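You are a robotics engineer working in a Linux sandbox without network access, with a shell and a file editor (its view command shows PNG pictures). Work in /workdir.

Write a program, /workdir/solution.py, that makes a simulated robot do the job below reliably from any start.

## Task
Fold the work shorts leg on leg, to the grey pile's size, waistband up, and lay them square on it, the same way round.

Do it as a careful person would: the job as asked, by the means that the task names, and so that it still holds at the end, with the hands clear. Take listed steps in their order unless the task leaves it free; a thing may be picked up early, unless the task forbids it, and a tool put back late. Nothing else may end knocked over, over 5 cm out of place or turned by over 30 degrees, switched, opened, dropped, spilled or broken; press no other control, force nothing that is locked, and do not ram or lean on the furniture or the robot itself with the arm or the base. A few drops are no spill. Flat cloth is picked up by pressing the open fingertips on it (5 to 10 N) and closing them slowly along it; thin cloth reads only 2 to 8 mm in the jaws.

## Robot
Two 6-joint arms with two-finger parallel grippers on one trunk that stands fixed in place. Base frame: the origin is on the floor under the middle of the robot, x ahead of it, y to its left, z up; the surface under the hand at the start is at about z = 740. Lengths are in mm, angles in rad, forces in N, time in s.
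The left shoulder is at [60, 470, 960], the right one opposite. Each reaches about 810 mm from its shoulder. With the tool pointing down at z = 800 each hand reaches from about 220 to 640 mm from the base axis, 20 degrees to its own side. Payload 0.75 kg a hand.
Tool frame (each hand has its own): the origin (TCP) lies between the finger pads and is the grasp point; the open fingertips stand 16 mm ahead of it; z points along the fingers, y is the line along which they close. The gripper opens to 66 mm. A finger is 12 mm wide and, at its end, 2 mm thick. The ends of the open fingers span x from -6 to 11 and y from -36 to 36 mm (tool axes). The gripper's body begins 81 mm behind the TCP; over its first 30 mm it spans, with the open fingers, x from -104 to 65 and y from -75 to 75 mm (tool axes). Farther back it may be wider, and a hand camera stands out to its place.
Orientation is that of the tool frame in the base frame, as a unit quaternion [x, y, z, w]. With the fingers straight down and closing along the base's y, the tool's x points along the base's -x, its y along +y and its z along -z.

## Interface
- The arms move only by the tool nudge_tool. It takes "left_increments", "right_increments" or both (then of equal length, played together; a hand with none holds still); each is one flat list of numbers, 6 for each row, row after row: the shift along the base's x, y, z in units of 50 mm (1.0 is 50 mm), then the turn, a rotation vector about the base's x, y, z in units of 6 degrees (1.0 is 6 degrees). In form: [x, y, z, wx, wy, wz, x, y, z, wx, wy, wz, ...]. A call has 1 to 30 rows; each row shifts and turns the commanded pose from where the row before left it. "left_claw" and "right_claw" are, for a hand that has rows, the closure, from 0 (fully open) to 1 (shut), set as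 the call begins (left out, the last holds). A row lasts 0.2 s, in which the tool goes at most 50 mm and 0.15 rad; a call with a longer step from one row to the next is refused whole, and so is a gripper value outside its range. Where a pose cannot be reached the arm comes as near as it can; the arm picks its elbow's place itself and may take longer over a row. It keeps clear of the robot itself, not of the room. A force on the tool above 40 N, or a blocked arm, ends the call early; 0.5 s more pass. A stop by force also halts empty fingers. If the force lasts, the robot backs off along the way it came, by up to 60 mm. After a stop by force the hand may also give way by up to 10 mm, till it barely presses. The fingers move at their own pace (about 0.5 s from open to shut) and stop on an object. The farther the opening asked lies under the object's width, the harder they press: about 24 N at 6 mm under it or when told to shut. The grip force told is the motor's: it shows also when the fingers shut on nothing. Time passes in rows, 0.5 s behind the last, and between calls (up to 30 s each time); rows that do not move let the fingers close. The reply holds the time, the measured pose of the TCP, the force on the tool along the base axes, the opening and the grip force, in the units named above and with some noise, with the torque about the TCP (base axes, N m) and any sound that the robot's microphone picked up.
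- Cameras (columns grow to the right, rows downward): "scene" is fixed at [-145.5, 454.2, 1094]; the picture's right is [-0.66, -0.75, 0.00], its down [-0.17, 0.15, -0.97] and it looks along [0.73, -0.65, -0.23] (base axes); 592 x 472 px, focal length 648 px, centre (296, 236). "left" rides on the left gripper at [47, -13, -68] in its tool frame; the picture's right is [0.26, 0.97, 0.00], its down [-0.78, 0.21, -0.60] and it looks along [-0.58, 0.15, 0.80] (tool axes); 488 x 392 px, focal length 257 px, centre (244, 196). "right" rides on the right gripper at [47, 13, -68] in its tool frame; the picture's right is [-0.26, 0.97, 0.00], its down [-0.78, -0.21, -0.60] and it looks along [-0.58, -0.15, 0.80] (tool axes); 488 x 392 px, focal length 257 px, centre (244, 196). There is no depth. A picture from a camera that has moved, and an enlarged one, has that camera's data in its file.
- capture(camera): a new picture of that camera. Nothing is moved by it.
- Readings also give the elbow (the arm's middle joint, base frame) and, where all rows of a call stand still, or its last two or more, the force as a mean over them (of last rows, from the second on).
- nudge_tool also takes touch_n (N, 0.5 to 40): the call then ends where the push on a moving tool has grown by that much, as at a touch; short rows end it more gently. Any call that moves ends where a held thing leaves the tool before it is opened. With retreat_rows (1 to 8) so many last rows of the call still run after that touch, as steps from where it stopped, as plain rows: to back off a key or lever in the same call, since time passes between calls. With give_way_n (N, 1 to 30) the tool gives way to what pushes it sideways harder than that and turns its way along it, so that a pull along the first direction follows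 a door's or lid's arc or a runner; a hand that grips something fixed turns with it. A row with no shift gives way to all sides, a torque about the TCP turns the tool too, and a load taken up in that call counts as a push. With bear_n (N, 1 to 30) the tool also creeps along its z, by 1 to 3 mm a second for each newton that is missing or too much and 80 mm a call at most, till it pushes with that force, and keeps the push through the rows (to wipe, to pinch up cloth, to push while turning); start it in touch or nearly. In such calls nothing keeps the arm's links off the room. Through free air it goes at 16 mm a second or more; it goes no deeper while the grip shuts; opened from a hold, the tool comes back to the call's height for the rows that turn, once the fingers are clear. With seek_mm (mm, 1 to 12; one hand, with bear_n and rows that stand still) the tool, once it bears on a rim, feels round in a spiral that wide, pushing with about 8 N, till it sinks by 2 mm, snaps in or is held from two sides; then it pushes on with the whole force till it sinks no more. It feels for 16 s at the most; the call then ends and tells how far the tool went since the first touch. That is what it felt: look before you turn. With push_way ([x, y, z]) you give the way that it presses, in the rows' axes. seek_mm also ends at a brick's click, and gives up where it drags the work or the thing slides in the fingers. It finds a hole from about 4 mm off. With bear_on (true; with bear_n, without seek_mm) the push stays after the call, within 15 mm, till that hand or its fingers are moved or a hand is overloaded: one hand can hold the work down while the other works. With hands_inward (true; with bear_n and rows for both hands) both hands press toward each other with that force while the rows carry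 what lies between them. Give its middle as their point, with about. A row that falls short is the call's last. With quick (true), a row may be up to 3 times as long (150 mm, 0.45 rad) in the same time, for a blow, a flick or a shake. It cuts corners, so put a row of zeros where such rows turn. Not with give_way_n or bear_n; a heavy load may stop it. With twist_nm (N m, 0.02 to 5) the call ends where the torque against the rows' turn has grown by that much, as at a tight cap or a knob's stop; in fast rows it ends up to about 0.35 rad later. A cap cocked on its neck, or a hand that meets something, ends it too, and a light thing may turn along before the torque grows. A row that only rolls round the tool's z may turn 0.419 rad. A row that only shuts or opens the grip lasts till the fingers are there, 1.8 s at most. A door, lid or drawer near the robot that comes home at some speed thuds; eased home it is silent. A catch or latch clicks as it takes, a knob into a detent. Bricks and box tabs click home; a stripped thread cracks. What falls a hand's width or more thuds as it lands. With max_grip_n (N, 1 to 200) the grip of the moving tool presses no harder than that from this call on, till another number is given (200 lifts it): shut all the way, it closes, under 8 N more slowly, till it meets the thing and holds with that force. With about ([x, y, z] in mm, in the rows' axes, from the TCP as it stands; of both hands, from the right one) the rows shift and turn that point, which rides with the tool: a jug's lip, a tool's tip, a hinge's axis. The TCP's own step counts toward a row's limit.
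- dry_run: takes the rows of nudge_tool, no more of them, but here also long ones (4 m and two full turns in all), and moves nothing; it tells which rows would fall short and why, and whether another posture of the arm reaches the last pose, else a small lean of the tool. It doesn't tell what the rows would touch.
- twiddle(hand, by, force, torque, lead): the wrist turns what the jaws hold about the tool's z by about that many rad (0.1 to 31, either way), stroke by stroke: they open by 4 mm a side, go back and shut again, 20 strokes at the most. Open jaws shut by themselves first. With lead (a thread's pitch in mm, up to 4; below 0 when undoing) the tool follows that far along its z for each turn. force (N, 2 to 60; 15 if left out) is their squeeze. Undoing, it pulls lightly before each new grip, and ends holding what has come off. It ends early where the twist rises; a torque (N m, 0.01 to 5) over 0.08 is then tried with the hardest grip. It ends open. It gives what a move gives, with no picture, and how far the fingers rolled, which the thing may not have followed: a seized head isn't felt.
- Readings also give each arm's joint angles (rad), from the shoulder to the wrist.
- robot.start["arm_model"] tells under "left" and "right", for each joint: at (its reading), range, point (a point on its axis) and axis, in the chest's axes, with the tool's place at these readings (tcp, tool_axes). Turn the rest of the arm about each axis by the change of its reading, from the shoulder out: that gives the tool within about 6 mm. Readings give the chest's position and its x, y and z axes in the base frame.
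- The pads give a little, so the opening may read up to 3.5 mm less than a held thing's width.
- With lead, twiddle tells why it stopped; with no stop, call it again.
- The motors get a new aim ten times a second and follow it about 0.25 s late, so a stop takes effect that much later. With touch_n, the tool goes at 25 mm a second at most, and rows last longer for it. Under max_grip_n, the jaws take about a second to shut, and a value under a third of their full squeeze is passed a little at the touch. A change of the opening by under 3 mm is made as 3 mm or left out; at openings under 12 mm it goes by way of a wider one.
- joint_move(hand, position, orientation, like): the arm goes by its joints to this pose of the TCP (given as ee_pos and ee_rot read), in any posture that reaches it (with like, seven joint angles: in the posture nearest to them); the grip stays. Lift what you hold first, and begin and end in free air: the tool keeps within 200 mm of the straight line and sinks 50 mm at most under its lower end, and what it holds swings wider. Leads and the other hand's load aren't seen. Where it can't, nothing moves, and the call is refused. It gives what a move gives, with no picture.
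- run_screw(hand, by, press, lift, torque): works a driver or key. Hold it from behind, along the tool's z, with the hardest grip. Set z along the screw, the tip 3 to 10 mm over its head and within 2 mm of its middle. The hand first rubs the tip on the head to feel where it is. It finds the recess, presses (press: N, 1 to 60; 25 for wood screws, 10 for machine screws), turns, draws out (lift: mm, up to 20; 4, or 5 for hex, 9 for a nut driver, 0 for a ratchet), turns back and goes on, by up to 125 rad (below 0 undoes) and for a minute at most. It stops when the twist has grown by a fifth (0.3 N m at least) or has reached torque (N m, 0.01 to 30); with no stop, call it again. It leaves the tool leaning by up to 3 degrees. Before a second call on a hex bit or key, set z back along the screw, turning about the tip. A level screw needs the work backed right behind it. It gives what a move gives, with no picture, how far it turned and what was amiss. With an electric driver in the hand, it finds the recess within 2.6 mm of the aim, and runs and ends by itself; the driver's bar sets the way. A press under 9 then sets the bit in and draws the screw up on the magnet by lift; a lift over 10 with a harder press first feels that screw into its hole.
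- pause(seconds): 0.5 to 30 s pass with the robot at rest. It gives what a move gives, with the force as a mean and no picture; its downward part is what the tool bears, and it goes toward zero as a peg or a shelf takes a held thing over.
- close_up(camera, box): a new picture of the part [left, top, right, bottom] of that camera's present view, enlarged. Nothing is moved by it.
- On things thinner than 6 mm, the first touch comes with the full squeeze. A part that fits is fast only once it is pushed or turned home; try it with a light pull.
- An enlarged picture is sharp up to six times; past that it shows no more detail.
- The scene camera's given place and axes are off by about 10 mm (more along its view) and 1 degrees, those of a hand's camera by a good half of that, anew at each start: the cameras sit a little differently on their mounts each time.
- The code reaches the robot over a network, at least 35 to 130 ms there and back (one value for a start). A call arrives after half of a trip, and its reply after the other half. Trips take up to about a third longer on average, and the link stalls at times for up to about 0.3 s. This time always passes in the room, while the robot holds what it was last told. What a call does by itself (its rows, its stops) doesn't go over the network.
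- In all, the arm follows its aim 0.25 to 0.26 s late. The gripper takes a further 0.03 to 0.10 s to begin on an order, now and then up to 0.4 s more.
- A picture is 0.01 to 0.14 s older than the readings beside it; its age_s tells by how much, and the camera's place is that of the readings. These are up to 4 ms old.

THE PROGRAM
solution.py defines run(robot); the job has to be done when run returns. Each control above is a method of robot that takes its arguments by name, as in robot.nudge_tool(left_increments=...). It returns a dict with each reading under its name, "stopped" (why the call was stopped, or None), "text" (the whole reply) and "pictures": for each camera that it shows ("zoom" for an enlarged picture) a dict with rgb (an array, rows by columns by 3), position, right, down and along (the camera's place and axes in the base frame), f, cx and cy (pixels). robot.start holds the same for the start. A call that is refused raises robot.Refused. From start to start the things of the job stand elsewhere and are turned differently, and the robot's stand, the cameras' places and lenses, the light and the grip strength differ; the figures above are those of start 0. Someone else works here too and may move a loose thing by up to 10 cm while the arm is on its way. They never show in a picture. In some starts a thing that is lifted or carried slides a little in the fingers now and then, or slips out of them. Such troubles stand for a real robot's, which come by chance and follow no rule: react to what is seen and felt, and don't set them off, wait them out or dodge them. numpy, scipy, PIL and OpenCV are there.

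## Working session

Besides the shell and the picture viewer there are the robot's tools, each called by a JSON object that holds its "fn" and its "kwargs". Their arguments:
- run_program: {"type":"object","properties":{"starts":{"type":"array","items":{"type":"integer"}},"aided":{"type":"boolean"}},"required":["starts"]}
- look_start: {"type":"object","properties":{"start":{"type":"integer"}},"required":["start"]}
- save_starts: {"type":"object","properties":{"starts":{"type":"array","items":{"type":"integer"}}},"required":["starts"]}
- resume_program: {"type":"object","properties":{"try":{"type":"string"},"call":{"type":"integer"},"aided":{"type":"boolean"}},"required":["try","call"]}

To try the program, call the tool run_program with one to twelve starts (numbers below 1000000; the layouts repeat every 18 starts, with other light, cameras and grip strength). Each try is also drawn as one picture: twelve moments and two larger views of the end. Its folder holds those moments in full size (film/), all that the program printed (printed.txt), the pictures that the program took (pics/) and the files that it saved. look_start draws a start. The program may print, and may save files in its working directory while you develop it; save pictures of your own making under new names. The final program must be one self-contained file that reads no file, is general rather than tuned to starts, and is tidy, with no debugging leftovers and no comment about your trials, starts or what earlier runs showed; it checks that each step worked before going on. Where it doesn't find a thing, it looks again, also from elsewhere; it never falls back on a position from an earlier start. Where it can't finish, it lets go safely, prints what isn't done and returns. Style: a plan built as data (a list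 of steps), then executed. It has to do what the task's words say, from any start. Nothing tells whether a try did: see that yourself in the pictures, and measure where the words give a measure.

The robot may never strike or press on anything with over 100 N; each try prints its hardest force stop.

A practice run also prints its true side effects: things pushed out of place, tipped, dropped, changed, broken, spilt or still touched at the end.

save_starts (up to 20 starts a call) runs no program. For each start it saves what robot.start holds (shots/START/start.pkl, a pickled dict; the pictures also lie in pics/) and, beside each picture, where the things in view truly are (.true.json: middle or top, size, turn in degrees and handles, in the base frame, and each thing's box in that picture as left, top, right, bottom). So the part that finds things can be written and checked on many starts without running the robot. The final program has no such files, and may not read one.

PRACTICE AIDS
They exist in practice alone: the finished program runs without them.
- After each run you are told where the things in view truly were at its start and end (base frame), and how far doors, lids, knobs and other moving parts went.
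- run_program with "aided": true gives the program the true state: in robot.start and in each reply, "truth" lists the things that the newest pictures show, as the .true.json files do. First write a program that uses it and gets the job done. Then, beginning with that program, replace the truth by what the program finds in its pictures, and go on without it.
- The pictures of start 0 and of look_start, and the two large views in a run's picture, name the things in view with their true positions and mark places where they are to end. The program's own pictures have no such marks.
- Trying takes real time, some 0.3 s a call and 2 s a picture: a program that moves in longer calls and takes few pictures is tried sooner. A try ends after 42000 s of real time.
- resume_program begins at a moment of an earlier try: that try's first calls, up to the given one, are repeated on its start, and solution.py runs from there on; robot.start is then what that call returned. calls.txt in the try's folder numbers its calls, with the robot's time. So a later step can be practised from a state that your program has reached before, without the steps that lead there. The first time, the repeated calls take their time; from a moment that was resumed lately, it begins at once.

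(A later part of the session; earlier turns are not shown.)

```bash
cd /workdir && sed -n 420,800p dev/sol.py
```

```text
def calibrate(views, tints):
    """Both arms' errors and the open shorts' frame that best explain all the views, and how well each agrees."""
    borders = [tuple(part[::3] for part in view.border(OPEN_SHORTS, tints[view.hand])) for view in views]
    own = {hand: [view for view in views if view.hand == hand] for hand in HANDS}
    tips = {hand: fingertip_pixels(own[hand]) for hand in HANDS}

    def unpack(x):
        return {LEFT: x[:13], RIGHT: x[13:26]}, Frame(*x[26:])

    def misfit(x, matches):
        errors, frame = unpack(x)
        parts = [OPEN_SHORTS.gaps(frame, view.on_plane(pixels[near], CLOTH, errors[view.hand]), index[near]) / 5
                 for view, (pixels, _), (index, near) in zip(views, borders, matches)]
        parts += [own[hand][0].fingertip_misfit(tips[hand], errors[hand]) / 4 for hand in HANDS]
        return np.concatenate(parts + [errors[hand] / ERROR_SIZE for hand in HANDS])

    edges = [view.edge(border, CLOTH, np.zeros(13)) for view, border in zip(views, borders)]
    frames = [OPEN_SHORTS.fit(*edge, range(-24, 25, 3))[0] for edge in edges]
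    if any(frame is None for frame in frames):
        return None, None, [0.0]
    x = np.r_[np.zeros(26), np.median([[*frame.origin, frame.angle] for frame in frames], 0)]
    for gate in (20, 20, 12, 8):
        matches = [OPEN_SHORTS.match(frame, *edge, gate) for frame, edge in zip(frames, edges)]
        x = least_squares(misfit, x, loss="soft_l1", args=(matches,), max_nfev=12).x
        errors, frame = unpack(x)
        edges = [view.edge(border, CLOTH, errors[view.hand]) for view, border in zip(views, borders)]
        frames = [frame] * len(views)
    return errors, frame, [OPEN_SHORTS.match(frame, *edge, 8)[1].mean() for edge in edges]


def edge_place(frame, edges, axis, sign, span, expected):
    """Where, along an axis of the frame, the edge facing that way lies within a span of the other axis; else None."""
    local, facing = frame.to_local(edges[0]), turned(edges[1], -frame.angle)
    chosen = (facing[:, axis] * sign > 0.7) & (abs(local[:, axis] - expected) < 70)
    chosen &= (local[:, 1 - axis] > span[0]) & (local[:, 1 - axis] < span[1])
    return np.median(local[chosen, axis]) if chosen.sum() > 8 else None


def waistband_middle(points, normals, hem):
    """The frame at the middle of the waistband's edge, pointing away from the lifted hem; None if unclear."""
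    far = points[np.linalg.norm(points - hem[:2], axis=1) > 150]
    if len(far) < 100:
        return None
    frame = Frame(*hem[:2], bearing(far.mean(0) - hem[:2]))
    for _ in range(2):
        local, facing = frame.to_local(points), turned(normals, -frame.angle)
        band = local[(facing[:, 0] > 0.45) & (local[:, 0] > 100) & (local[:, 0] < 520) & (abs(local[:, 1]) < 260)]
        if len(band) < 80:
            return None
        labels = connected_components(np.linalg.norm(band[:, None] - band, axis=2) < 10)[1]
        band = band[labels == np.bincount(labels).argmax()]
        band = band[np.argsort(band[:, 1])]
        if len(band) < 80:
            return None
        line = frame.to_base([band[0], *(part.mean(0) for part in np.array_split(band, 20)), band[-1]])
        run = np.r_[0, np.cumsum(np.linalg.norm(np.diff(line, axis=0), axis=1))]
        marks = run[-1] / 2 + np.array([-90, 0, 90])
        right, middle, left = np.transpose([np.interp(marks, run, axis) for axis in line.T])
        frame = Frame(*hem[:2], bearing(left - right) - 90)
    return Frame(*middle, frame.angle) if abs(run[-1] - WAIST) < 30 else None


# ---------------------------------------------------------------- moving and looking

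class Arms:
    """Moves the hands and takes pictures, allowing for the arms' errors."""

    def __init__(self, robot):
        self.robot, self.reply = robot, robot.start
        self.errors, self.tints = {hand: np.zeros(13) for hand in HANDS}, {}

    def read_pose(self, hand):
        rotation = Rotation.from_quat(self.reply[hand + "_ee_rot"])
        return np.array(self.reply[hand + "_ee_pos"], float), rotation

    def pose(self, hand):
        tcp, rotation = self.read_pose(hand)
        turn, shift = joint_shift(joint_axes(hand, read_joints(hand, self.reply)), self.errors[hand][:6])
        return turn @ (tcp + rotation.apply(TIP)) + shift, Rotation.from_matrix(turn) * rotation

    def tip(self, hand):
        return self.pose(hand)[0]

    def width(self, hand):
        return self.reply[hand + "_width"]

    def pressing(self, hand):
        return self.reply[hand + "_wrist_force"][2] > 9

    def as_read(self, hand, tip, rotation):
        """The TCP and rotation that the arm reads when it truly has this pose."""
        axes = joint_axes(hand, solve_joints(hand, tip, rotation)[0])
        turn, shift = joint_shift(axes, -self.errors[hand][:6])
        return turn @ (tip - rotation.apply(TIP)) + shift, Rotation.from_matrix(turn) * rotation

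    def play(self, rows, claw=None, **options):
        """Plays the rows of each hand; False if they were cut short."""
        for first in range(0, len(next(iter(rows.values()))), 30):
            call = {hand + "_increments": np.ravel(rows[hand][first:first + 30]).tolist() for hand in rows}
            if claw is not None:
                call.update({hand + "_claw": claw for hand in rows})
            self.reply = self.robot.nudge_tool(**call, **options)
            if self.reply["stopped"] or "out of reach" in self.reply["text"]:
                return False
        return True

    def hold(self, hands, count, **options):
        return self.play({hand: np.zeros((count, 6)) for hand in hands}, **options)

    def move(self, stations, step=40, wait=0, **options):
        """Moves the hands together through stations, each of which gives a pose for every moving hand."""
        now = {hand: self.read_pose(hand) for hand in stations[0]}
        rows = {hand: [] for hand in now}
        for station in stations:
            goal = {hand: self.as_read(hand, *station[hand]) for hand in now}
            legs = {hand: (goal[hand][0] - now[hand][0], (goal[hand][1] * now[hand][1].inv()).as_rotvec())
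                    for hand in now}
            count = 1 + int(max(max(np.linalg.norm(shift) / step, np.linalg.norm(turn) / 0.12)
                                for shift, turn in legs.values()))
            for hand, (shift, turn) in legs.items():
                rows[hand] += [np.r_[shift / 50, np.degrees(turn) / 6] / count] * count
            now = goal
        return self.play({hand: rows[hand] + [np.zeros(6)] * wait for hand in rows}, **options)

    def follow(self, stations, step):
        """Moves through stations; if that is cut short, goes on with those that are still ahead."""
        if not self.move(stations, step):
            gaps = [sum(np.linalg.norm(pose[0] - self.tip(hand)) for hand, pose in station.items())
                    for station in stations]
            self.move(stations[np.argmin(gaps) + 1:] or stations[-1:], step)

    def settle(self, station, tolerance=3.0):
        """Works off the sag and friction that keep the hands from their poses."""
        for _ in range(4):
            off = {hand: pose for hand, pose in station.items()
                   if np.linalg.norm(pose[0] - self.tip(hand)) > tolerance
                   or np.degrees((pose[1] * self.pose(hand)[1].inv()).magnitude()) > 0.4 * tolerance}
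            if not off or any(map(self.pressing, off)) or not self.move([off], step=20):
                return

    def swing(self, hand, tip, rotation):
        """Takes an empty hand to a pose by its joints."""
        tcp, read = self.as_read(hand, np.asarray(tip, float), rotation)
        q, side = solve_joints(hand, tcp + read.apply(TIP), read)[0], SIDE[hand]
        like = [side * q[0], q[1], 0, q[2], side * q[3], q[4], side * q[5]]
        self.reply = self.robot.joint_move(hand=hand, position=tcp.tolist(), orientation=read.as_quat().tolist(),
                                           like=[float(angle) for angle in like])

    def rest(self, hand):
        if self.tip(hand)[2] < 840:
            self.lift([hand], 100)
        self.swing(hand, REST[hand], fingers_down(0))

    def snap(self, hand):
        reply = self.robot.capture(camera=hand)
        return View(hand, reply["pictures"][hand], {**self.reply, **reply})

    def edges(self, hand, shape):
        """The edges of the shape's colour in a new picture, as points and normals at the shape's height."""
        view = self.snap(hand)
        return view.edge(view.border(shape, self.tints[hand]), shape.z, self.errors[hand])

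    def clutter(self, hand):
        """Bench points that a new picture shows covered by something other than the shorts."""
        view = self.snap(hand)
        masks = colour_masks(hand, view.hues, self.tints[hand])
        other = (masks["wood"] + masks["green"] + finger_mask(hand) == 0).astype("u1")
        rows, columns = np.nonzero(cv2.morphologyEx(other, cv2.MORPH_OPEN, np.ones((7, 7), "u1"))[::3, ::3])
        return view.on_plane(3 * np.c_[columns, rows] + 0.5, BENCH, self.errors[hand])

    def aim(self, hand, points, height=1140, elsewhere=False):
        """Takes the camera where the most of these bench points show past the fingers."""
        middle = (points.min(0) + points.max(0)) / 2
        mount = camera_mount(hand)[1]
        hidden, joints, here = finger_mask(hand), read_joints(hand, self.reply), self.tip(hand)
        toward, other = bearing(SHOULDER[hand][:2] - middle), self.pose(OTHER[hand])
        options = []
        places = [(0, 0), (60, 0), (120, 0), (200, 0), (130, -40), (130, 40), (220, -35), (220, 35)]
        for (back, aside), drop, spin in product(places, (0, 50), range(-180, 180, 15)):
            place = at_height(middle, height - drop) + back * heading(toward + aside)
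            tip, rotation = camera_pose(hand, place, middle, spin)
            if not reachable(hand, tip, rotation) or tip[0] < 260 or hands_gap((tip, rotation), other) < 40:
                continue
            if elsewhere and np.linalg.norm(tip - here) < 50:
                continue
            rays = (np.c_[points, np.full(len(points), CLOTH)] - place) @ rotation.as_matrix() @ mount
            u, v = (np.array([244, 196]) + 257 * rays[:, :2] / rays[:, 2:]).T.astype(int)
            shown = (abs(u - 244) < 225) & (abs(v - 196) < 178) & ~hidden[v.clip(0, 391), u.clip(0, 487)]
            cost = 0.0007 * back + 0.012 * abs(solve_joints(hand, tip, rotation)[0] - joints).sum() - shown.mean()
            options.append((cost, tip, rotation))
        for _, tip, rotation in sorted(options, key=lambda option: option[0])[:12]:
            with suppress(self.robot.Refused):
                return self.swing(hand, tip, rotation)
        raise Unfinished("the camera cannot be brought over the work")

    def locate(self, hand, shape, guess, views=2, spread=24):
        """Finds a shape near a guessed frame. Returns its frame and the edges seen."""
        points, normals, unseen = np.zeros((0, 2)), np.zeros((0, 2)), np.ones(len(shape.points), bool)
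        for count in range(1, views + 3):
            outline = guess.to_base(shape.points)
            self.aim(hand, np.r_[outline[::20], outline[unseen][::2]], elsewhere=count > 1)
            seen = self.edges(hand, shape)
            points, normals = np.r_[points, seen[0]], np.r_[normals, seen[1]]
            frame, share = shape.fit(points, normals, guess.angle + np.arange(-spread, spread + 1, 3))
            if share > 0.8 or share > 0.45 and count >= views:
                return frame, (points, normals)
            if share > 0.25:
                guess = frame
            if len(points):
                unseen = cKDTree(points).query(guess.to_base(shape.points))[0] > 15
        raise Unfinished(f"the {shape.colour} shorts cannot be made out")

    def still_there(self, hand, shape, frame):
        """False if a new picture shows that the shape no longer lies at its frame."""
        points, normals = self.edges(hand, shape)
        close = np.linalg.norm(points - self.tip(hand)[:2], axis=1) < 250
        return close.sum() < 100 or shape.match(frame, points[close], normals[close], 22)[1].mean() > 0.3

    def lower(self, station, sight=None, claw=0.0):
        """Brings the hands to just over their poses; False if they do not get there or the thing in sight has moved."""
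        near = {hand: (tip + 12 * UP, rotation) for hand, (tip, rotation) in station.items()}
        try:
            for hand, (tip, rotation) in near.items():
                self.swing(hand, *stretched(hand, tip + 95 * UP, rotation))
        except self.robot.Refused:
            return False
        if sight and not self.still_there(next(iter(station)), *sight):
            return False
        self.move([{hand: stretched(hand, tip + [0, 0, 35], rotation) for hand, (tip, rotation) in near.items()}],
                  claw=claw)
        self.move([near], step=20)
        self.settle(near)
        return all(self.tip(hand)[2] < near[hand][0][2] + 6 for hand in near)

    def tipping(self, hand):
        """The moment that a load on one finger alone puts on the tool."""
        axis = np.cross(self.pose(hand)[1].apply([0, 1, 0]), UP)
        return axis * (axis @ self.reply[hand + "_moment"])

    def pinch(self, hands, force):
        """Presses the fingertips on the cloth, rolls the hands so that both fingers bear, and closes them slowly."""
        unloaded = {hand: self.tipping(hand) for hand in hands}
        self.hold(hands, 13, bear_n=force, **PRESS_DOWN)
        share = {hand: (self.tipping(hand) - unloaded[hand]) / (force * HALF_OPENING / 1000) for hand in hands}
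        if any(np.linalg.norm(share[hand]) > 0.4 for hand in hands):
            self.play({hand: np.outer([1, 1, 0, 0], np.r_[0, 0, 0, share[hand].clip(-1, 1) / 6]) for hand in hands},
                      bear_n=force, **PRESS_DOWN)
        self.hold(hands, 4, bear_n=force, claw=1, max_grip_n=19, **PRESS_DOWN)
        self.tighten(hands)

    def unpinch(self, station, force):
        """Sets the hands down where they pinched and opens them along the cloth, which spreads it again."""
        self.move([{hand: (tip + 6 * UP, rotation) for hand, (tip, rotation) in station.items()}], step=15)
        self.hold(station, 9, bear_n=force / 2, **PRESS_DOWN)
        self.hold(station, 5, bear_n=force / 2, claw=0, **PRESS_DOWN)
        self.lift(station, 90)

    def pick_up(self, hands):
        self.lift(hands, 45)
        self.tighten(hands)

    def tighten(self, hands):
        """Shuts the jaws anew, since their force fades as the cloth between them gives."""
        for limit in (18, 200):
            self.hold(hands, 1, claw=1, max_grip_n=limit)

    def shift(self, ways, step=20, **options):
        """Moves each hand through offsets from where it stands."""
        poses = {hand: self.pose(hand) for hand in ways}
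        stations = [{hand: stretched(hand, poses[hand][0] + offset, poses[hand][1])
                     for hand, offset in zip(ways, offsets)} for offsets in zip(*ways.values())]
        self.move(stations, step=step, **options)

    def lift(self, hands, height):
        """Raises the hands; after pressing, the first move is partly spent on easing the press."""
        goal = {hand: stretched(hand, self.tip(hand) + [0, 0, height], self.pose(hand)[1]) for hand in hands}
        self.move([goal], step=20)
        if any(self.tip(hand)[2] < goal[hand][0][2] - 0.4 * height for hand in hands):
            self.move([goal], step=20)

    def slide(self, hand, paths, force, away=0):
        """Presses the open fingertips down, draws them along paths of poses and lifts them off."""
        self.hold([hand], 9, bear_n=force, **PRESS_DOWN)
        start = self.tip(hand)
        for path in paths:
            stations = [{hand: (at_height(tip, start[2]), rotation)} for tip, rotation in path]
            for _ in range(5):
                self.move(stations, step=9, wait=2, bear_n=force, **PRESS_DOWN)
                stations, lag = stations[-1:], at_height(path[-1][0] - self.tip(hand), 0)
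                if np.linalg.norm(lag) < 7:
                    break
        slid, back = self.tip(hand) - start, -lag.clip(-25, 25) + away
        self.shift({hand: [back + [0, 0, 2 * force], back + [0, 0, 2 * force + 110]]}, step=25)
        return slid


def push_path(start, goal, count=8):
    """The frames of the pushed edge along which the pile, sliding square to it, gets from start to goal.

    Each comes with the offset along that edge at which the push has to act to turn the pile as needed.
    """
    chord = goal.origin - start.origin
    sign = int(np.sign(chord[1]))
    slant = PUSHED_EDGE[sign].slant
    first, last = (heading(frame.angle + slant + 90)[:2] * sign * np.linalg.norm(chord) for frame in (start, goal))
    square, cube = 3 * chord - 2 * first - last, first + last - 2 * chord
    frames, offsets = [], []
    for s in np.linspace(0, 1, count + 1):
        speed, bend = first + 2 * square * s + 3 * cube * s * s, 2 * square + 6 * cube * s
        frames.append(Frame(*(start.origin + first * s + square * s * s + cube * s ** 3), bearing(speed * sign) - 90))
        offsets.append(sign * (speed[0] * bend[1] - speed[1] * bend[0]) / np.linalg.norm(speed) ** 3 * 140 ** 2)
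    return frames, np.array(offsets)


def best_goal(pile, goals):
    """Of frames that each come with a cost, the one for which that and the strain of the push are least."""
    def cost(goal):
        strain = abs(push_path(pile, goal[0])[1]).max()
        return goal[1] + 0.5 * strain + max(0, strain - 40)
    return min(goals, key=cost)[0]


def berths(angle):
    """Places where the right hand can load the pile, each with a cost that grows with its turn from `angle`."""
    places = []
    for turn, shift in product(range(-18, 11, 2), range(-12, 25, 4)):
        x = Frame.through((-108, -87), (294 + shift, 0), turn).origin[0]
        ahead, aside = turned((140, -87), turn) + [x, 0] - SHOULDER[RIGHT][:2]
        y = np.sqrt(720 ** 2 - ahead ** 2) - aside
        if y > 132:
            places.append((Frame(x, y, turn), 1.5 * abs(shift) + abs(turn - angle)))
    return places


def rearmost(pile):
    return pile.to_base(np.multiply(PILE_HALF_SIZE, [(-1, -1), (-1, 1)]))[:, 0].min()


def clearance(shorts, pile):
    """How far the pile stays from the halved shorts' seam."""
    return shorts.to_local(pile.to_base(PILE.points))[:, 1].min()


# ---------------------------------------------------------------- the job

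# How hard the fingertips press on the cloth, in N.
HEM_FORCE, NECK_FORCE, FOLD_FORCE, LEG_FORCE, TOW_FORCE, TUG_FORCE = 18, 16, 18, 7, 9, 6
# The least openings that tell of both plies in the jaws.
HEM_BITE, NECK_BITE, FOLD_BITE = 2.8, 3.1, 4.8

HEM_BIAS = 5.0                  # the hem is pinched this far left of where the legs meet
TUG = 30.0                      # the stroke that tests the left leg's hold
DRAWN_IN = (10, 7, 4, 0)        # how far a caught left leg stays drawn in, attempt by attempt

LAY_ANGLE, PARK_ANGLE = 42.0, 29.0      # the halved shorts' turn, as laid down and beside the berth
OVERSHOOT = 24.0                        # in sliding them there
# The hands' ways in laying leg on leg: distance still to go, and height over the bench.
SIDE_LAY = {RIGHT: [(338, 308), (328, 258), (245, 212), (115, 125), (24, 40), (0, 14)],
            LEFT: [(235, 250), (225, 205), (158, 163), (81, 91), (18, 34), (0, 14)]}

SEAM_DEPTH, EDGE_DEPTHS = 36.0, (40.0, 48.0, 56.0)      # the second fold's grips, from the seam and the outer edge
FOLD_SLANT, PICK_LEAN = 3.0, 38                         # that fold's turn to the hem, and the right hand's lean there
SEAM_AT, WAIST_AT = 148.0, 131.0                        # where seam and waistband go, in the pile's frame
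LAY_HEIGHT = 18.0                                       # the hands' height over the pile as they let go
# The fold line's way onto the pile: height still to go, offsets ahead and to the right, and the least roll of the
# left and the right hand. Waistband and hems land too far ahead, so that drawing them back pulls every ply smooth.
LAY_PATH = [(249, 10, 33, (0, 34)), (221, 30, 33, (1, 34)), (160, 90, 37, (6, 32)), (120, 110, 37, (8, 30)),
            (108, 60, 24, (9, 26)), (100, 10, 10, (10, 20)), (80, 0, 4, (12, 17)), (25, 0, 0, (16, 17)),
            (0, 0, 0, (18, 18))]
LET_GO = [(4, 16), (28, 32), (28, 130)]                 # the open hands' way out of the fold: back and up


class Job:
    """The steps of the job, and what has been found out so far."""

    def __init__(self, robot):
        self.arms = Arms(robot)
        self.shorts = self.pile = self.home = self.berth = self.junction = self.fold = None
        self.grips, self.skews = {}, {}
        self.top, self.seat = PILE, Frame(0, 0, 0)      # what shows of the pile, and the pile's frame in that one's
```

```bash
cd /workdir && sed -n 800,1205p dev/sol.py
```

```text
    def survey(self):
        """Looks at the open shorts from many sides, which gives their place and the arms' errors."""
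        arms = self.arms
        for _ in range(3):
            views = []
            arms.rest(LEFT)
            for hand in (RIGHT, LEFT):
                for place, spot, spin in SURVEY_VIEWS[hand]:
                    changes = sorted(range(-90, 91, 10), key=abs)
                    poses = (camera_pose(hand, place, spot, spin + change) for change in changes)
                    arms.swing(hand, *next(pose for pose in poses if reachable(hand, *pose, 590)))
                    views.append(arms.snap(hand))
                arms.tints[hand] = wood_tint([view for view in views if view.hand == hand])
                if hand == RIGHT:
                    arms.rest(RIGHT)
            errors, self.shorts, agreement = calibrate(views, arms.tints)
            if min(agreement) > 0.4:
                arms.errors = errors
                return
        raise Unfinished("the open shorts were not found")

    def find_pile(self):
        """Finds the pile beside the shorts and chooses the berth where both hands can load it."""
        self.pile = self.arms.locate(LEFT, PILE, Frame(*self.shorts.to_base([210, 490]), 0))[0]
        self.home = self.pile
        self.berth = best_goal(self.pile, berths(0))

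    def slide_leg(self, hand, y, way, force, sight=None):
        """Presses on a leg near the hem, at y, and slides it along a way. Returns how far to the left, or None."""
        arms, shorts = self.arms, self.shorts
        rotation = fingers_down(shorts.angle, -10)
        if not arms.lower({hand: (shorts.at(45, y), rotation)}, sight):
            return None
        return arms.slide(hand, [[(shorts.at(45 + way[0], y + way[1]), rotation)]], force) @ shorts.left

    def leg_edges(self, hand, span, *wanted):
        """Where lengthwise edges of the legs lie in a span from the hem; each is given by its facing and rough y."""
        arms, shorts = self.arms, self.shorts
        spots = shorts.to_base([(x, y + sign * dy) for sign, y in wanted
                                for x in (20, 120, 260) for dy in (-70, -20, 30, 120)])
        for height in (1080, 1130, 1050):
            arms.aim(hand, spots, height, elsewhere=True)
            edges = arms.edges(hand, OPEN_SHORTS)
            places = [edge_place(shorts, edges, 1, sign, span, y) for sign, y in wanted]
            if None not in places:
                return places
        raise Unfinished("the legs cannot be made out")

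    def outer_edge(self, hand):
        """How far from the middle line the outer edge of the leg on the hand's side lies."""
        return abs(self.leg_edges(hand, (15, 115), (-SIDE[hand], -SIDE[hand] * 260))[0])

    def close_legs(self, right=-LEG_GAP / 2, left=LEG_GAP / 2):
        """Slides the left leg over until its inner edge meets the right leg's."""
        for _ in range(3):
            slid = self.slide_leg(LEFT, left + 54, (0, right - left - 9), LEG_FORCE, (OPEN_SHORTS, self.shorts))
            if slid is not None:
                break
            self.shorts = self.arms.locate(LEFT, OPEN_SHORTS, self.shorts)[0]
        if slid is None or left + slid > right + 8:
            raise Unfinished("the legs could not be brought together")
        self.junction = self.shorts.at(43, (right + left + slid) / 2 + HEM_BIAS)

    def spread_legs(self):
        """Swings both legs out flat again after a pinch has rucked them up. Returns their inner edges."""
        for hand in (RIGHT, LEFT):
            edge, out = self.outer_edge(hand), -SIDE[hand]
            if edge < LEG_EDGE - 6:
                self.slide_leg(hand, out * (edge - 90), (LEG_EDGE - edge) * np.array([0.4, out]), LEG_FORCE)
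            self.arms.rest(hand)
        return self.leg_edges(LEFT, (25, 65), (1, -35), (-1, 35))

    def pinch_hem(self):
        """Pinches both legs where they meet. The left one is caught if it stays drawn in after a tug at it."""
        arms = self.arms
        for attempt, least in enumerate(DRAWN_IN):
            if attempt:
                self.close_legs(*self.spread_legs())
            closed = self.outer_edge(LEFT)
            station = {RIGHT: (self.junction, fingers_down(self.shorts.angle - 8, -18))}
            if not arms.lower(station):
                raise Unfinished("the hem is out of reach")
            arms.pinch([RIGHT], HEM_FORCE)
            arms.pick_up([RIGHT])
            self.slide_leg(LEFT, 165, (0, TUG), TUG_FORCE)
            arms.tighten([RIGHT])
            if arms.width(RIGHT) > HEM_BITE and closed - self.outer_edge(LEFT) > least:
                return
            arms.unpinch(station, HEM_FORCE)
        raise Unfinished("the two legs could not be pinched together")

    def lift_hem(self):
        """Lifts the hem, which draws the waistband within the left hand's reach."""
        arms = self.arms
        arms.rest(LEFT)
        within_reach = SHOULDER[LEFT][0] + np.sqrt(690 ** 2 - (SHOULDER[LEFT][1] - self.shorts.origin[1]) ** 2)
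        height = np.clip(980 + (555 - within_reach) / 1.17, 940, 1030)
        high = {RIGHT: stretched(RIGHT, (235, max(self.junction[1], 20), height), leaned(fingers_down(0), 15, 90))}
        arms.move([{RIGHT: (at_height(self.junction, 840), arms.pose(RIGHT)[1])}, high], step=25)
        arms.settle(high, 8)
        self.check_hold([RIGHT], "the hem")

    def check_hold(self, hands, what):
        if any(self.arms.width(hand) < 1.5 for hand in hands):
            raise Unfinished(f"{what} slipped out of the fingers")

    def find_waistband(self):
        arms = self.arms
        hem = arms.tip(RIGHT)
        guess = Frame(hem[0] + 325, self.shorts.origin[1], 0)
        ends = [(x, y) for x in (-110, -60, -10) for y in (-220, -180, 180, 220)] + [(-30, 0), (30, 0)]
        for height in (1120, 1170, 1080, 1140):
            arms.aim(LEFT, guess.to_base(ends), height, elsewhere=True)
            for _ in range(3):
                neck = waistband_middle(*arms.edges(LEFT, OPEN_SHORTS), hem)
                if neck is None:
                    break
                excess = level_distance(neck.origin, SHOULDER[LEFT]) - 706
                if excess < 0 or arms.tip(RIGHT)[2] > 1060:
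                    return neck
                arms.lift([RIGHT], min(excess + 20, 60))
        raise Unfinished("the waistband was not found")

    def pinch_waistband(self):
        """Pinches the front and the back of the waistband in their middle with the left hand."""
        arms = self.arms
        for claw, depth in ((0.25, 30), (0.0, 36), (0.0, 42)):
            neck = self.find_waistband()
            point = neck.at(-depth, 0)
            arms.shift({RIGHT: [np.array([25, 0, -25])]})
            for skew in (0, -12, -24, -36):
                rotation = level_grip(LEFT, point, neck.angle + skew, skews=range(0, -31, -5))
                if rotation is not None and arms.lower({LEFT: (point, rotation)}, claw=claw):
                    break
            else:
                raise Unfinished("the waistband is out of reach")
            arms.pinch([LEFT], NECK_FORCE)
            arms.pick_up([LEFT])
            self.check_hold([RIGHT], "the hem")
            if arms.width(LEFT) > NECK_BITE:
                return
            arms.move([{LEFT: (point + [0, 0, 8], rotation)}], step=15)
            arms.hold([LEFT], 2, claw=0)
            arms.lift([LEFT], 100)
            arms.shift({RIGHT: [np.array([-25, 0, 25])]})
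        raise Unfinished("the waistband could not be pinched")

    def lay_leg_on_leg(self):
        """Lets the halves hang back to back and lays them down sideways, outer edge first."""
        arms = self.arms
        pile = self.pile.to_base(PILE.points)
        for angle in LAY_ANGLE - np.arange(5):
            line = Frame(249, -22 + 0.3 * self.shorts.origin[1], angle + 7)
            if np.linalg.norm(pile - line.to_base([RIDGE, 0]), axis=1).min() > 55:
                break
        travel = heading(angle + 104)
        ends = {RIGHT: line.at(0, 0, BENCH), LEFT: line.at(RIDGE, 0, BENCH)}

        def station(number):
            tips = {hand: ends[hand] - travel * SIDE_LAY[hand][number][0] + UP * SIDE_LAY[hand][number][1]
                    for hand in HANDS}
            return {RIGHT: stretched(RIGHT, tips[RIGHT], fingers_down(line.angle, -3 * number)),
                    LEFT: stretched(LEFT, tips[LEFT], leaned(fingers_down(line.angle - 10), 30, bearing(-travel)))}

        neck, hanging = arms.tip(LEFT), station(0)
        raised = {LEFT: stretched(LEFT, at_height(neck, 980), fingers_down(8)),
                  RIGHT: stretched(RIGHT, (260, neck[1] - 170, 1045), fingers_down(20))}
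        offsets = {LEFT: 135 * UP - 30 * line.ahead, RIGHT: -20 * UP - 20 * line.ahead}
        waist_high = {hand: stretched(hand, hanging[hand][0] + offsets[hand], hanging[hand][1]) for hand in HANDS}
        arms.move([raised, waist_high], step=22, wait=3)
        arms.tighten(HANDS)
        arms.move([hanging], step=22)
        arms.settle(hanging, 8)
        arms.hold(HANDS, 4)
        self.check_hold(HANDS, "the shorts")
        arms.follow([station(number) for number in range(1, 5)], step=16)
        arms.move([station(5)], step=12)
        arms.hold(HANDS, 2, claw=0.6)
        arms.shift({RIGHT: [heading(angle + 62) * 28], LEFT: [travel * 22 + [0, 0, 26]]}, step=15)
        arms.shift({RIGHT: [np.array([10, 10, 120])], LEFT: [np.array([0, 0, 100])]})
        arms.hold(HANDS, 1, claw=0)
        arms.rest(LEFT)
        self.shorts, _ = arms.locate(RIGHT, HALVED_SHORTS, Frame.through((40, -70), line.origin, angle))

    def parking_place(self):
        """The nearest place for the halved shorts that is clear of the pile's berth and of other things."""
        arms, line = self.arms, Frame(*self.berth.origin, PARK_ANGLE)
        aside = clearance(line, self.berth) - 20
        places = [Frame(*line.to_base([ahead, aside]), PARK_ANGLE) for ahead in range(-300, -80, 4)]
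        places = [place for place in places if 568 < level_distance(place.at(215, -243), SHOULDER[RIGHT]) < 612]
        arms.aim(RIGHT, places[0].to_base(list(product((-20, 40, 200), (-150, -250, -340)))), 1080)
        clutter = arms.clutter(RIGHT)

        def covered(place):
            return (abs(place.to_local(clutter) - (146, -225)) < (154, 115)).all(1).sum() // 5

        return min(places, key=covered)

    def make_room(self):
        """Slides the halved shorts out of the pile's berth; a short stroke back takes out the bend that this makes."""
        arms, place = self.arms, self.parking_place()

        def turn_missed(contact):
            middle = (self.shorts.angle + place.angle) / 2
            way = turned(place.to_base(contact) - self.shorts.to_base(contact), -middle)
            arm = np.subtract(contact, (228, -142))
            turn = np.degrees((arm[0] * way[1] - arm[1] * way[0]) / (165 ** 2 + arm @ arm))
            return abs(self.shorts.angle + turn - place.angle)

        for _ in range(3):
            contact = min(((x, -215) for x in range(100, 301, 5)), key=turn_missed)
            start, end = self.shorts.at(*contact, CLOTH + 3), place.at(*contact, CLOTH + 3)
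            points = [*np.linspace(start, end - OVERSHOOT * place.left, 4), end + 3 * place.left]
            yaws = [*np.linspace(self.shorts.angle, place.angle, 4), place.angle]
            path = [(point, level_grip(RIGHT, point, yaw, range(10, 56, 2))) for point, yaw in zip(points, yaws)]
            if any(rotation is None for _, rotation in path):
                break
            if arms.lower({RIGHT: path[0]}, (HALVED_SHORTS, self.shorts)):
                arms.slide(RIGHT, [path[1:-1], path[-1:]], TOW_FORCE)
            self.shorts, _ = arms.locate(RIGHT, HALVED_SHORTS, place)
            if clearance(self.shorts, self.berth) > 4:
                return
        raise Unfinished("there is no room for the pile beside the shorts")

    def push(self, frames, offsets):
        """Pushes the pile through frames with the left hand's open fingertips, which glide on the bench."""
        arms = self.arms
        way = int(np.sign(frames[-1].origin[1] - frames[0].origin[1]))
        edge = PUSHED_EDGE[way]
        along = np.clip((offsets.min() + offsets.max()) / 2 - 5, edge.least, edge.most)

        def pose(frame, gap=0):
            tip = frame.at(along, -way * (edge.distance + gap), BENCH)
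            rotations = [fingers_down(frame.angle + edge.skew + 90 * way, lean) for lean in range(edge.lean, -21, -2)]
            return tip, next((r for r in rotations if reachable(LEFT, tip, r, 588)), rotations[-1])

        if arms.lower({LEFT: pose(frames[0], gap=22)}, (PILE, self.pile) if self.top is PILE else None):
            arms.slide(LEFT, [[pose(frame) for frame in frames]], 2, frames[-1].left * -way * 15)
        else:
            arms.lift([LEFT], 100)

    def push_pile(self, goals):
        """Pushes the pile in stages toward the best of some goals, each of which has a cost, and looks after each."""
        way = int(np.sign(goals[0][0].origin[1] - self.pile.origin[1]))
        for _ in range(5):
            pile = self.pile
            nearest = min((goal for goal, _ in goals),
                          key=lambda goal: abs(goal.to_local(pile.origin)[0]) + 2 * abs(goal.angle - pile.angle))
            distance = way * pile.to_local(nearest.origin)[1]
            if distance < 16:
                break
            straight = Frame(*pile.to_base(turned([0, way * distance], PUSHED_EDGE[way].slant)), pile.angle)
            frames, offsets = push_path(pile, best_goal(pile, goals) if distance > 75 else straight)
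            count = 5 if distance > 220 or distance > 150 and np.ptp(offsets) > 56 else 9
            self.push(frames[:count], offsets[:count])
            seen = self.arms.locate(LEFT, self.top, frames[count - 1], views=1)[0]
            self.pile = Frame(*seen.to_base(self.seat.origin), seen.angle + self.seat.angle)

    def fetch_pile(self):
        """Slides the pile to its berth."""
        arms, berth = self.arms, self.berth
        arms.rest(RIGHT)
        self.home = self.pile = arms.locate(LEFT, PILE, self.pile)[0]
        goals = [goal for goal in berths(berth.angle) if clearance(self.shorts, goal[0]) > 2]
        self.push_pile(goals)
        if np.linalg.norm(self.pile.origin - berth.origin) > 60:
            raise Unfinished("the pile did not reach the middle of the bench")

    def fold_station(self, depth):
        """Looks at the halved shorts and gives the poses for pinching both ends of the second fold line."""
        shorts, edges = self.arms.locate(RIGHT, HALVED_SHORTS, self.shorts)

        def edge(axis, sign, span, expected):
            place = edge_place(shorts, edges, axis, sign, span, expected)
            return expected if place is None else place

        fold = edge(0, 1, (-150, -20), LENGTH) - FOLDED_LENGTH
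        seam, outer = edge(1, 1, (fold, fold + 90), 0), edge(1, -1, (fold - 20, fold + 45), -283)
        self.shorts, self.fold = shorts, Frame(*shorts.to_base([fold, seam]), shorts.angle + FOLD_SLANT)
        self.grips = {LEFT: -SEAM_DEPTH, RIGHT: outer + depth - seam}
        station = {}
        for hand, leans in ((RIGHT, range(PICK_LEAN, 0, -2)), (LEFT, range(18, 50, 2))):
            point, yaw = self.fold.at(0, self.grips[hand], CLOTH + 4), self.fold.angle + 90 * SIDE[hand]
            station[hand] = point, level_grip(hand, point, yaw, leans, range(0, -39 * SIDE[hand], -2 * SIDE[hand]))
            if station[hand][1] is None:
                raise Unfinished("the fold line is out of reach")
            self.skews[hand] = wrapped(bearing(station[hand][1].apply([0, 1, 0])) - 90 - yaw)
        return station

    def pinch_fold_line(self):
        """Pinches both plies at both ends of the second fold line."""
        arms = self.arms
        for depth in EDGE_DEPTHS:
            arms.rest(LEFT)
            station = self.fold_station(depth)
            if arms.lower(station, (HALVED_SHORTS, self.shorts)):
                arms.pinch(HANDS, FOLD_FORCE)
                arms.pick_up(HANDS)
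                if all(arms.width(hand) > FOLD_BITE for hand in HANDS):
                    return
                arms.unpinch(station, FOLD_FORCE)
        raise Unfinished("the fold line could not be pinched")

    def lay_on_pile(self):
        """Lifts the shorts by the fold line and drapes them on the pile, waistband first."""
        arms, pile = self.arms, self.pile
        drop = FOLDED_LENGTH - HALF_OPENING

        def station(frame, x, z, aside=0, rolls=(0, 0), leans=(0, 24)):
            for short in range(0, 60, 4):
                poses = {hand: carrying(hand, frame.at(x, SEAM_AT + self.grips[hand] - aside - short, z),
                                        frame.angle + self.skews[hand], lean, roll)
                         for hand, lean, roll in zip(HANDS, leans, rolls)}
                if poses[RIGHT] and poses[LEFT]:
                    return poses
            raise Unfinished("the pile is out of reach")

        def laying(height, ahead, aside, rolls):
            return station(pile, WAIST_AT - drop + height + ahead, PILE_TOP + LAY_HEIGHT + height, aside, rolls)

        here = Frame.through((0, SEAM_AT + self.grips[LEFT]), arms.tip(LEFT), self.fold.angle)
        hanging = laying(*LAY_PATH[0])
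        arms.move([station(here, 0, z, leans=(18, 30)) for z in (900, PILE_TOP + drop + 45)], step=25)
        arms.tighten(HANDS)
        arms.move([hanging], step=20)
        arms.settle(hanging, 5)
        # A taut fold line holds the hands together and splays what hangs from it, so it is given some slack.
        strain = self.grips[LEFT] - self.grips[RIGHT] - np.linalg.norm(arms.tip(LEFT) - arms.tip(RIGHT))
        self.grips[RIGHT] += np.clip(1.5 * (strain - 2), 0, 10)
        arms.hold(HANDS, 6)
        self.check_hold(HANDS, "the shorts")
        *way, laid = [laying(*waypoint) for waypoint in LAY_PATH[1:]]
        arms.follow(way, step=14)
        arms.move([laid], step=10)
        arms.settle(laid, 5)
        arms.hold(HANDS, 2, claw=0.7)
        arms.shift({hand: [up * UP - back * pile.ahead for back, up in LET_GO] for hand in HANDS}, step=14)
        arms.hold(HANDS, 1, claw=0)
        arms.rest(RIGHT)

    def inspect_stack(self):
        """Measures how the folded shorts lie on the pile."""
        shorts, edges = self.arms.locate(LEFT, FOLDED_SHORTS, self.pile)
        points = edges[0][FOLDED_SHORTS.match(shorts, *edges, 40)[1]]
        self.top, self.seat = FOLDED_SHORTS, Frame(*shorts.to_local(self.pile.origin), self.pile.angle - shorts.angle)
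        overhang = np.percentile((abs(self.pile.to_local(points)) - PILE_HALF_SIZE).max(1), 97)
        if overhang > 14 or np.linalg.norm(self.seat.origin) > 25 or abs(self.seat.angle) > 8:
            print("Not done: the shorts lie on the pile, but not square within its edges.")

    def return_pile(self):
        """Slides the loaded pile back to where it stood, but clear of the robot and of the bench's edge."""
        home = self.home
        goals = [(Frame(*(home.origin + (dx, -4)), home.angle + turn), 2 * abs(dx + 3) + abs(turn))
                 for dx in range(-19, 38, 4) for turn in range(-16, 17, 2)]
        self.push_pile([goal for goal in goals if rearmost(goal[0]) > PLATFORM_CLEAR])
        if np.linalg.norm(self.pile.origin - home.origin) > 45:
            raise Unfinished("the pile is not back in its place")

    def give_up(self):
        """Lets go of the shorts and, if the pile has been moved, slides it back."""
        if self.pile is not self.home:
            self.withdraw()
            with suppress(Unfinished, self.arms.robot.Refused):
                self.return_pile()

    def withdraw(self):
        """Sets down anything held and takes both hands clear."""
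        arms = self.arms
        holding = [hand for hand in HANDS if arms.width(hand) < 20]
        if holding:
            height = max(0, min(arms.tip(hand)[2] for hand in holding) - 850)
            arms.shift({hand: [-height * UP] for hand in holding})
        arms.hold(HANDS, 3, claw=0)
        for hand in HANDS:
            with suppress(arms.robot.Refused):
                arms.rest(hand)


PLAN = [
    ("find the shorts", Job.survey),
    ("find the pile", Job.find_pile),
    ("bring the legs together", Job.close_legs),
    ("take the hem", Job.pinch_hem),
    ("lift the hem", Job.lift_hem),
    ("take the waistband", Job.pinch_waistband),
    ("lay leg on leg", Job.lay_leg_on_leg),
    ("make room for the pile", Job.make_room),
    ("fetch the pile", Job.fetch_pile),
    ("take the second fold line", Job.pinch_fold_line),
    ("lay the shorts on the pile", Job.lay_on_pile),
    ("check the stack", Job.inspect_stack),
    ("put the pile back", Job.return_pile),
]


def run(robot):
    job = Job(robot)
    for number, (_, step) in enumerate(PLAN):
        try:
            step(job)
        except (Unfinished, robot.Refused) as trouble:
            print(f"Stopped: {trouble}. Not done:", "; ".join(name for name, _ in PLAN[number:]))
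            job.give_up()
            break
    job.withdraw()
```

```bash
cd /workdir && cat tmp/lay.py; echo ------; cat tmp/mk.sh; echo -----; cat tmp/B.txt; echo -----; cat tmp/after.txt; echo -----; cat tmp/e_lay.py; echo ----; cat tmp/fin.py; echo ----; cat tmp/un.py; head -5 tmp/un073.txt
```

```text
"""lay.py 'python overrides': builds solution.py that resumes any of the saved states at lay_on_pile"""
import sys,re,base64,glob,os
S={}
for d in glob.glob('/workdir/runs/05[68]_*')+glob.glob('/workdir/runs/0[7-9]*_*')+glob.glob('/workdir/runs/1*_*'):
    if not os.path.exists(d+'/state10.pkl') or not os.path.exists(d+'/state1.pkl'): continue
    L=open(d+'/log.txt').read(); n=int(re.search(r'STEP 10 lay_on_pile after call (\d+)',L)[1])
    t=float([l for l in open(d+'/calls.txt') if l.startswith('%d '%n)][0].split()[1])
    w=re.search(r'PICKED \[(\S+), (\S+)\]',L[L.index('STEP 9'):].split('UNPINCH')[-1])
    S[os.path.basename(d)]=(n,t,float(w[1]),float(w[2]),base64.b64encode(open(d+'/state10.pkl','rb').read()).decode())
for name,n in (('073_start328',151),('073_start269',175)):
    d='/workdir/runs/'+name; t=float([l for l in open(d+'/calls.txt') if l.startswith('%d '%n)][0].split()[1])
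    S[name]=(n,t,None,None,base64.b64encode(open(d+'/state10.pkl','rb').read()).decode())
if len(sys.argv)<2: print({k:v[:4] for k,v in sorted(S.items())}); sys.exit()
src=open('/workdir/dev/sol.py').read()+'\nSTATES=%r\n'%S+'''
import pickle,base64
CURP=[]
def look(robot):
    T={}
    for t in robot.capture(camera='scene').get('truth') or []: T[t['name'],t['centre'][2]<755]=t
    return T
def show(tag,T,P):
    t=T['work shorts',False]; p=P.to_local(np.array(t['corners']+t['own_corners']+[t['neck']])); r=lambda a:np.rint(a).astype(int).tolist()
    print(tag,'x',r([p[:,0].min(),p[:,0].max()]),'y',r([p[:,1].min(),p[:,1].max()]),'waist',r(p[6:8]),'neck',r(p[8]),'hem',r(p[4:6]),'top',t['top_z'])
def run(robot):
    s=robot.start; name=min(STATES,key=lambda k:abs(STATES[k][1]-s['time'])+(abs(STATES[k][2]-s['left_width'])+abs(STATES[k][3]-s['right_width']) if STATES[k][2] else 0.2))
    job=Job(robot); _,_,st,(job.arms.errors,job.arms.tints)=pickle.loads(base64.b64decode(STATES[name][4]))
    job.__dict__.update({a:Frame(*b[1:]) if isinstance(b,tuple) and b[0]=='F' else b for a,b in st.items()})
    T=look(robot); p=T.get(('folded shorts',False)); P=Frame(*p['centre'][:2],p['yaw']+90) if p else job.pile
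    hold=job.arms.hold; CURP.append(P)
    def spy(hands,count,**k):
        if k.get('claw')==0.7: show(name+' held',look(robot),P)
        if count==6:
            r=hold(hands,count,**k); show('hang',look(robot),P); print('hands',[(np.rint(P.to_local(job.arms.tip(h))).tolist(),round(job.arms.tip(h)[2])) for h in HANDS]); return r
        return hold(hands,count,**k)
    job.arms.hold=spy
    job.lay_on_pile(); show('free',look(robot),P); after(job,P)
def after(job,P): pass
'''+sys.argv[1]+'\n'
open('/workdir/solution.py','w').write(src)
------
#!/bin/sh
cd /workdir; cat dev/sol.py dev/hooks.py $1 > solution.py
-----
LAY_PATH = [(249, 8, 33, (0, 34)), (221, 28, 33, (1, 34)), (160, 88, 37, (6, 32)), (120, 108, 37, (8, 30)), (108, 60, 24, (9, 26)), (100, 10, 10, (10, 20)),
            (80, 0, 4, (12, 17)), (25, 0, 0, (16, 17)), (0, 0, 0, (18, 18))]
-----
def after(job,P):
    A=job.arms; A.swing(LEFT,*camera_pose(LEFT,P.at(-40,60,1080),P.at(0,0),P.angle-90)); v=A.snap(LEFT)
    U,V=np.meshgrid(np.arange(0,489,8.),np.arange(0,393,8.)); px=np.c_[U.ravel(),V.ravel()]; L=P.to_local(v.on_plane(px,788,A.errors[LEFT])); ok=abs(L).max(1)<900
    H=cv2.findHomography(px[ok]-.5,np.c_[200-L[ok,1],185-L[ok,0]])[0]; im=cv2.warpPerspective(v.rgb,H,(400,370),flags=cv2.INTER_CUBIC)
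    im=np.clip(im*(150/np.percentile(im,80)),0,255).astype('u1'); cv2.rectangle(im,(42,46),(358,324),(255,255,0)); cv2.imwrite('top.png',im[...,::-1])
-----
def corners(self):
    t=CUR['spy'].truth['work shorts']; return np.rint(self.shorts.to_local(np.array(t['own_corners'][:2]))).astype(int).tolist()
spy_on(Job,'outer_edge',lambda r,s,h:log('   CYC',h,'edge %.1f'%r,'w',s.arms.width(RIGHT),corners(s)))
spy_on(Job,'slide_leg',lambda r,s,h,y,d,*a,**k:log('   CYC slid',h,85 if d[1]<0 and h==LEFT else round(y),round(d[1]),r and round(r)))
VARIANTS={k:dict(BIAS=HEM_BIAS) for k in range(18)}
def insp(r,s):
    sh,e=CUR['loc']; p=s.pile.to_local(e[0][FOLDED_SHORTS.match(sh,*e,40)[1]]); o=(abs(p)-PILE_HALF_SIZE).max(1)
    log('   INSP',len(p),np.percentile(o,[90,97,99]).round().tolist(),np.percentile(p,[1,99],axis=0).round().tolist(),s.seat)
spy_on(Job,'inspect_stack',insp)
----
"""fin.py RUNDIR...: last view of every stack + final numbers"""
import sys,re,ast; sys.path.insert(0,'/workdir/tmp')
from pv import *
ims=[]
for d in sys.argv[1:]:
    L=open(d+'/log.txt').read(); R=[c for c in caps(d) if c['cam']=='left' and c['step'] in('inspect_stack','return_pile') and pileframe(c)]
    if not R: print(d,'incomplete',re.findall('FAIL.*',L)); continue
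    c=R[-1]; P=pileframe(c); t=T(c,'work shorts')[0]; p=P.to_local(np.array(t['corners']+t['own_corners']+[t['neck']])); lo,hi=p.min(0),p.max(0)
    h=np.array(ast.literal_eval(re.search(r'piles (\[\(.*\])',L).group(1))); e=np.array(ast.literal_eval(re.findall(r'piles (\[\(.*\])',L)[-1]))
    bad=[n for n,ok in (('x-',-154<=lo[0]<=-114),('x+',114<=hi[0]<=154),('y-',-173.5<=lo[1]<=-133.5),('y+',133.5<=hi[1]<=173.5),('len',abs(hi[0]-lo[0]-278)<=25),('wid',abs(hi[1]-lo[1]-317)<=25)) if not ok]
    print(d[5:],'x %.0f %.0f y %.0f %.0f size %.0f %.0f top %.0f'%(lo[0],hi[0],lo[1],hi[1],*(hi-lo),t['top_z']),'pile moved',(e-h[:len(e)]).tolist() if len(h)>=len(e) else (e[0]-h[0]).tolist(),'rear %.0f'%rearmost(P),bad,re.findall('FAIL.*',L),open(d+'/printed.txt').read().strip()[:80])
    ims.append(top(c,P,788,(-185,185,-200,200),1.0))
save(ims,4)
----
import sys; sys.path.insert(0,'/workdir/dev')
from sol import *
for l in open(sys.argv[1]):
    a,c,n,p,h=[np.array(x.split(),float) for x in l.split('|')]
    P=Frame(p[0],p[1],p[2]+90)
    f=lambda q:'(%4.0f %4.0f)'%tuple(P.to_local(q[:2]))
    print(int(a[0]),'mid',f(a[1:]),'corners',*[f(q) for q in c.reshape(4,2)],'neck',f(n),n[2],'pile',(p-h).tolist())
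259 422 469 783 | 500 299 552 350 577 430 578 429 | 549 617 773 | 436 446 -80 | 415 436 -84
260 356 512 786 | 462 373 476 388 493 473 510 488 | 468 669 778 | 375 490 -74 | 341 487 -87
261 366 468 781 | 456 319 483 348 534 453 532 446 | 486 635 790 | 381 447 -73 | 382 453 -88
262 367 531 783 | 433 361 496 414 526 496 531 502 | 489 690 777 | 379 502 -80 | 370 495 -94
263 348 532 784 | 450 383 471 411 503 510 502 486 | 472 674 783 | 361 511 -78 | 357 505 -90
```

```bash
cd /workdir && python3 tmp/lay.py; cat tmp/A.txt; cat tmp/trace.txt; ls runs | tail -30; python3 tmp/fin.py runs/082_*
```

```text
{'056_start216': (160, 257.0, 6.1, 7.6), '056_start217': (156, 234.9, 6.7, 7.5), '056_start219': (154, 235.9, 6.9, 5.6), '056_start220': (159, 254.9, 6.3, 6.6), '056_start221': (158, 251.1, 6.3, 6.9), '056_start222': (189, 292.4, 6.2, 7.1), '056_start223': (154, 237.8, 7.0, 6.8), '056_start224': (153, 239.7, 6.7, 5.9), '056_start228': (150, 240.3, 6.7, 6.2), '056_start229': (163, 240.6, 7.0, 6.8), '056_start232': (152, 245.5, 6.6, 6.6), '056_start233': (152, 230.6, 6.4, 7.2), '058_start238': (153, 231.7, 7.5, 6.6), '058_start256': (158, 238.5, 7.0, 6.7), '058_start274': (160, 248.5, 6.3, 7.8), '072_start246': (159, 241.3, 7.6, 6.7), '072_start247': (162, 250.2, 6.7, 5.5), '072_start248': (155, 240.4, 6.6, 8.5), '072_start249': (155, 241.6, 5.9, 7.6), '072_start250': (154, 240.9, 7.2, 7.0), '072_start251': (153, 236.9, 8.3, 6.7), '072_start252': (160, 252.5, 6.6, 6.9), '072_start254': (157, 241.1, 5.9, 6.6), '072_start257': (157, 248.3, 7.3, 7.3), '072_start258': (164, 250.5, 7.0, 7.6), '072_start292': (158, 250.7, 6.7, 6.5), '072_start310': (157, 242.1, 6.5, 5.7), '073_start269': (175, 285.0, None, None), '073_start328': (151, 240.3, None, None), '082_start330': (170, 273.4, 6.5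, 7.4), '082_start331': (159, 246.4, 6.4, 5.2), '082_start332': (154, 239.6, 6.6, 7.0), '082_start333': (155, 245.2, 6.1, 6.5), '082_start334': (162, 251.4, 6.8, 6.2), '082_start335': (155, 238.3, 6.6, 8.0), '082_start337': (157, 244.4, 6.5, 6.3), '082_start338': (158, 242.3, 6.0, 7.2), '082_start339': (158, 231.0, 6.8, 6.5), '082_start341': (157, 244.2, 6.6, 7.8), '082_start346': (164, 250.1, 7.4, 7.0)}
LAY_PATH = [(249, 8, 33, (0, 34)), (221, 25, 33, (1, 34)), (152, 72, 37, (6, 30)), (120, 70, 32, (8, 26)), (105, 10, 12, (9, 21)),
            (80, 0, 4, (12, 17)), (25, 0, 0, (16, 17)), (0, 0, 0, (18, 18))]
def follow(self,stations,step):
    P=CURP[0]
    last={h:self.pose(h) for h in HANDS}
    for i,st in enumerate(stations):
        subs=[{h:((last[h][0]+st[h][0])/2,st[h][1]) for h in HANDS},st] if i in() else [st]
        for s in subs:
            self.move([s],step); t=look(self.robot)['work shorts',False]
            f=lambda p:[int(x) for x in (*P.to_local(p),p[2]-772)]
            print('hands',*[f(self.tip(h)) for h in HANDS],'hem',*map(f,t['own_corners'][:2]),'waist',*map(f,t['own_corners'][2:]),f(t['neck']))
        last=st
Arms.follow=follow
073_start260
073_start261
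073_start262
073_start263
073_start264
073_start265
073_start266
073_start267
073_start268
073_start269
073_start328
074_start247
076_start328
077_start269
078_start269
079_start269
080_start269
081_start328
082_start330
082_start331
082_start332
082_start333
082_start334
082_start335
082_start336
082_start337
082_start338
082_start339
082_start341
082_start346
082_start330 x -143 130 y -141 168 size 273 309 top 807 pile moved [[27.0, -8.0, 2.0], [30.0, -14.0, 4.0]] rear 212 [] [] 
082_start331 x -131 143 y -139 155 size 274 294 top 805 pile moved [[22.0, 10.0, 6.0], [23.0, 2.0, 7.0]] rear 268 [] [] 
082_start332 x -135 143 y -130 163 size 278 293 top 815 pile moved [[30.0, -1.0, 16.0], [32.0, -12.0, 18.0]] rear 188 ['y-'] [] 
082_start333 x -136 141 y -138 164 size 277 301 top 808 pile moved [[-2.0, 4.0, 13.0], [-2.0, -4.0, 15.0]] rear 204 [] [] 
082_start334 x -134 144 y -139 161 size 278 300 top 807 pile moved [[-1.0, 6.0, 13.0], [2.0, -1.0, 16.0]] rear 207 [] [] 
082_start335 x -135 141 y -158 152 size 275 311 top 818 pile moved [[13.0, -2.0, 14.0], [15.0, -13.0, 16.0]] rear 197 [] [] 
runs/082_start336 incomplete ['FAIL there is no room for the pile beside the shorts']
082_start337 x -131 138 y -136 156 size 269 293 top 803 pile moved [[20.0, -4.0, 11.0], [23.0, -14.0, 14.0]] rear 185 [] [] 
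082_start338 x -129 144 y -112 170 size 273 282 top 814 pile moved [[13.0, 8.0, 11.0], [14.0, 2.0, 13.0]] rear 236 ['y-', 'wid'] [] 
082_start339 x -132 139 y -144 159 size 271 303 top 806 pile moved [[8.0, -9.0, 14.0], [9.0, -17.0, 16.0]] rear 250 [] [] 
082_start341 x -136 140 y -151 155 size 277 306 top 804 pile moved [[11.0, 11.0, 15.0], [13.0, 4.0, 17.0]] rear 256 [] [] 
082_start346 x -141 147 y -131 183 size 288 314 top 818 pile moved [[-1.0, 7.0, 9.0], [-2.0, 1.0, 12.0]] rear 338 ['y-', 'y+'] [] 
```

```bash
cd /workdir && cat > tmp/A2.txt <<'E'
LAY_PATH = [(249, 10, 33, (0, 34)), (221, 22, 33, (1, 34)), (152, 45, 37, (6, 28)), (122, 62, 37, (8, 26)), (110, 6, 16, (9, 22)),
            (80, 0, 4, (12, 17)), (25, 0, 0, (16, 17)), (0, 0, 0, (18, 18))]
E
python3 tmp/lay.py "$(cat tmp/A2.txt tmp/after.txt)"
```

```text
(no output)
```

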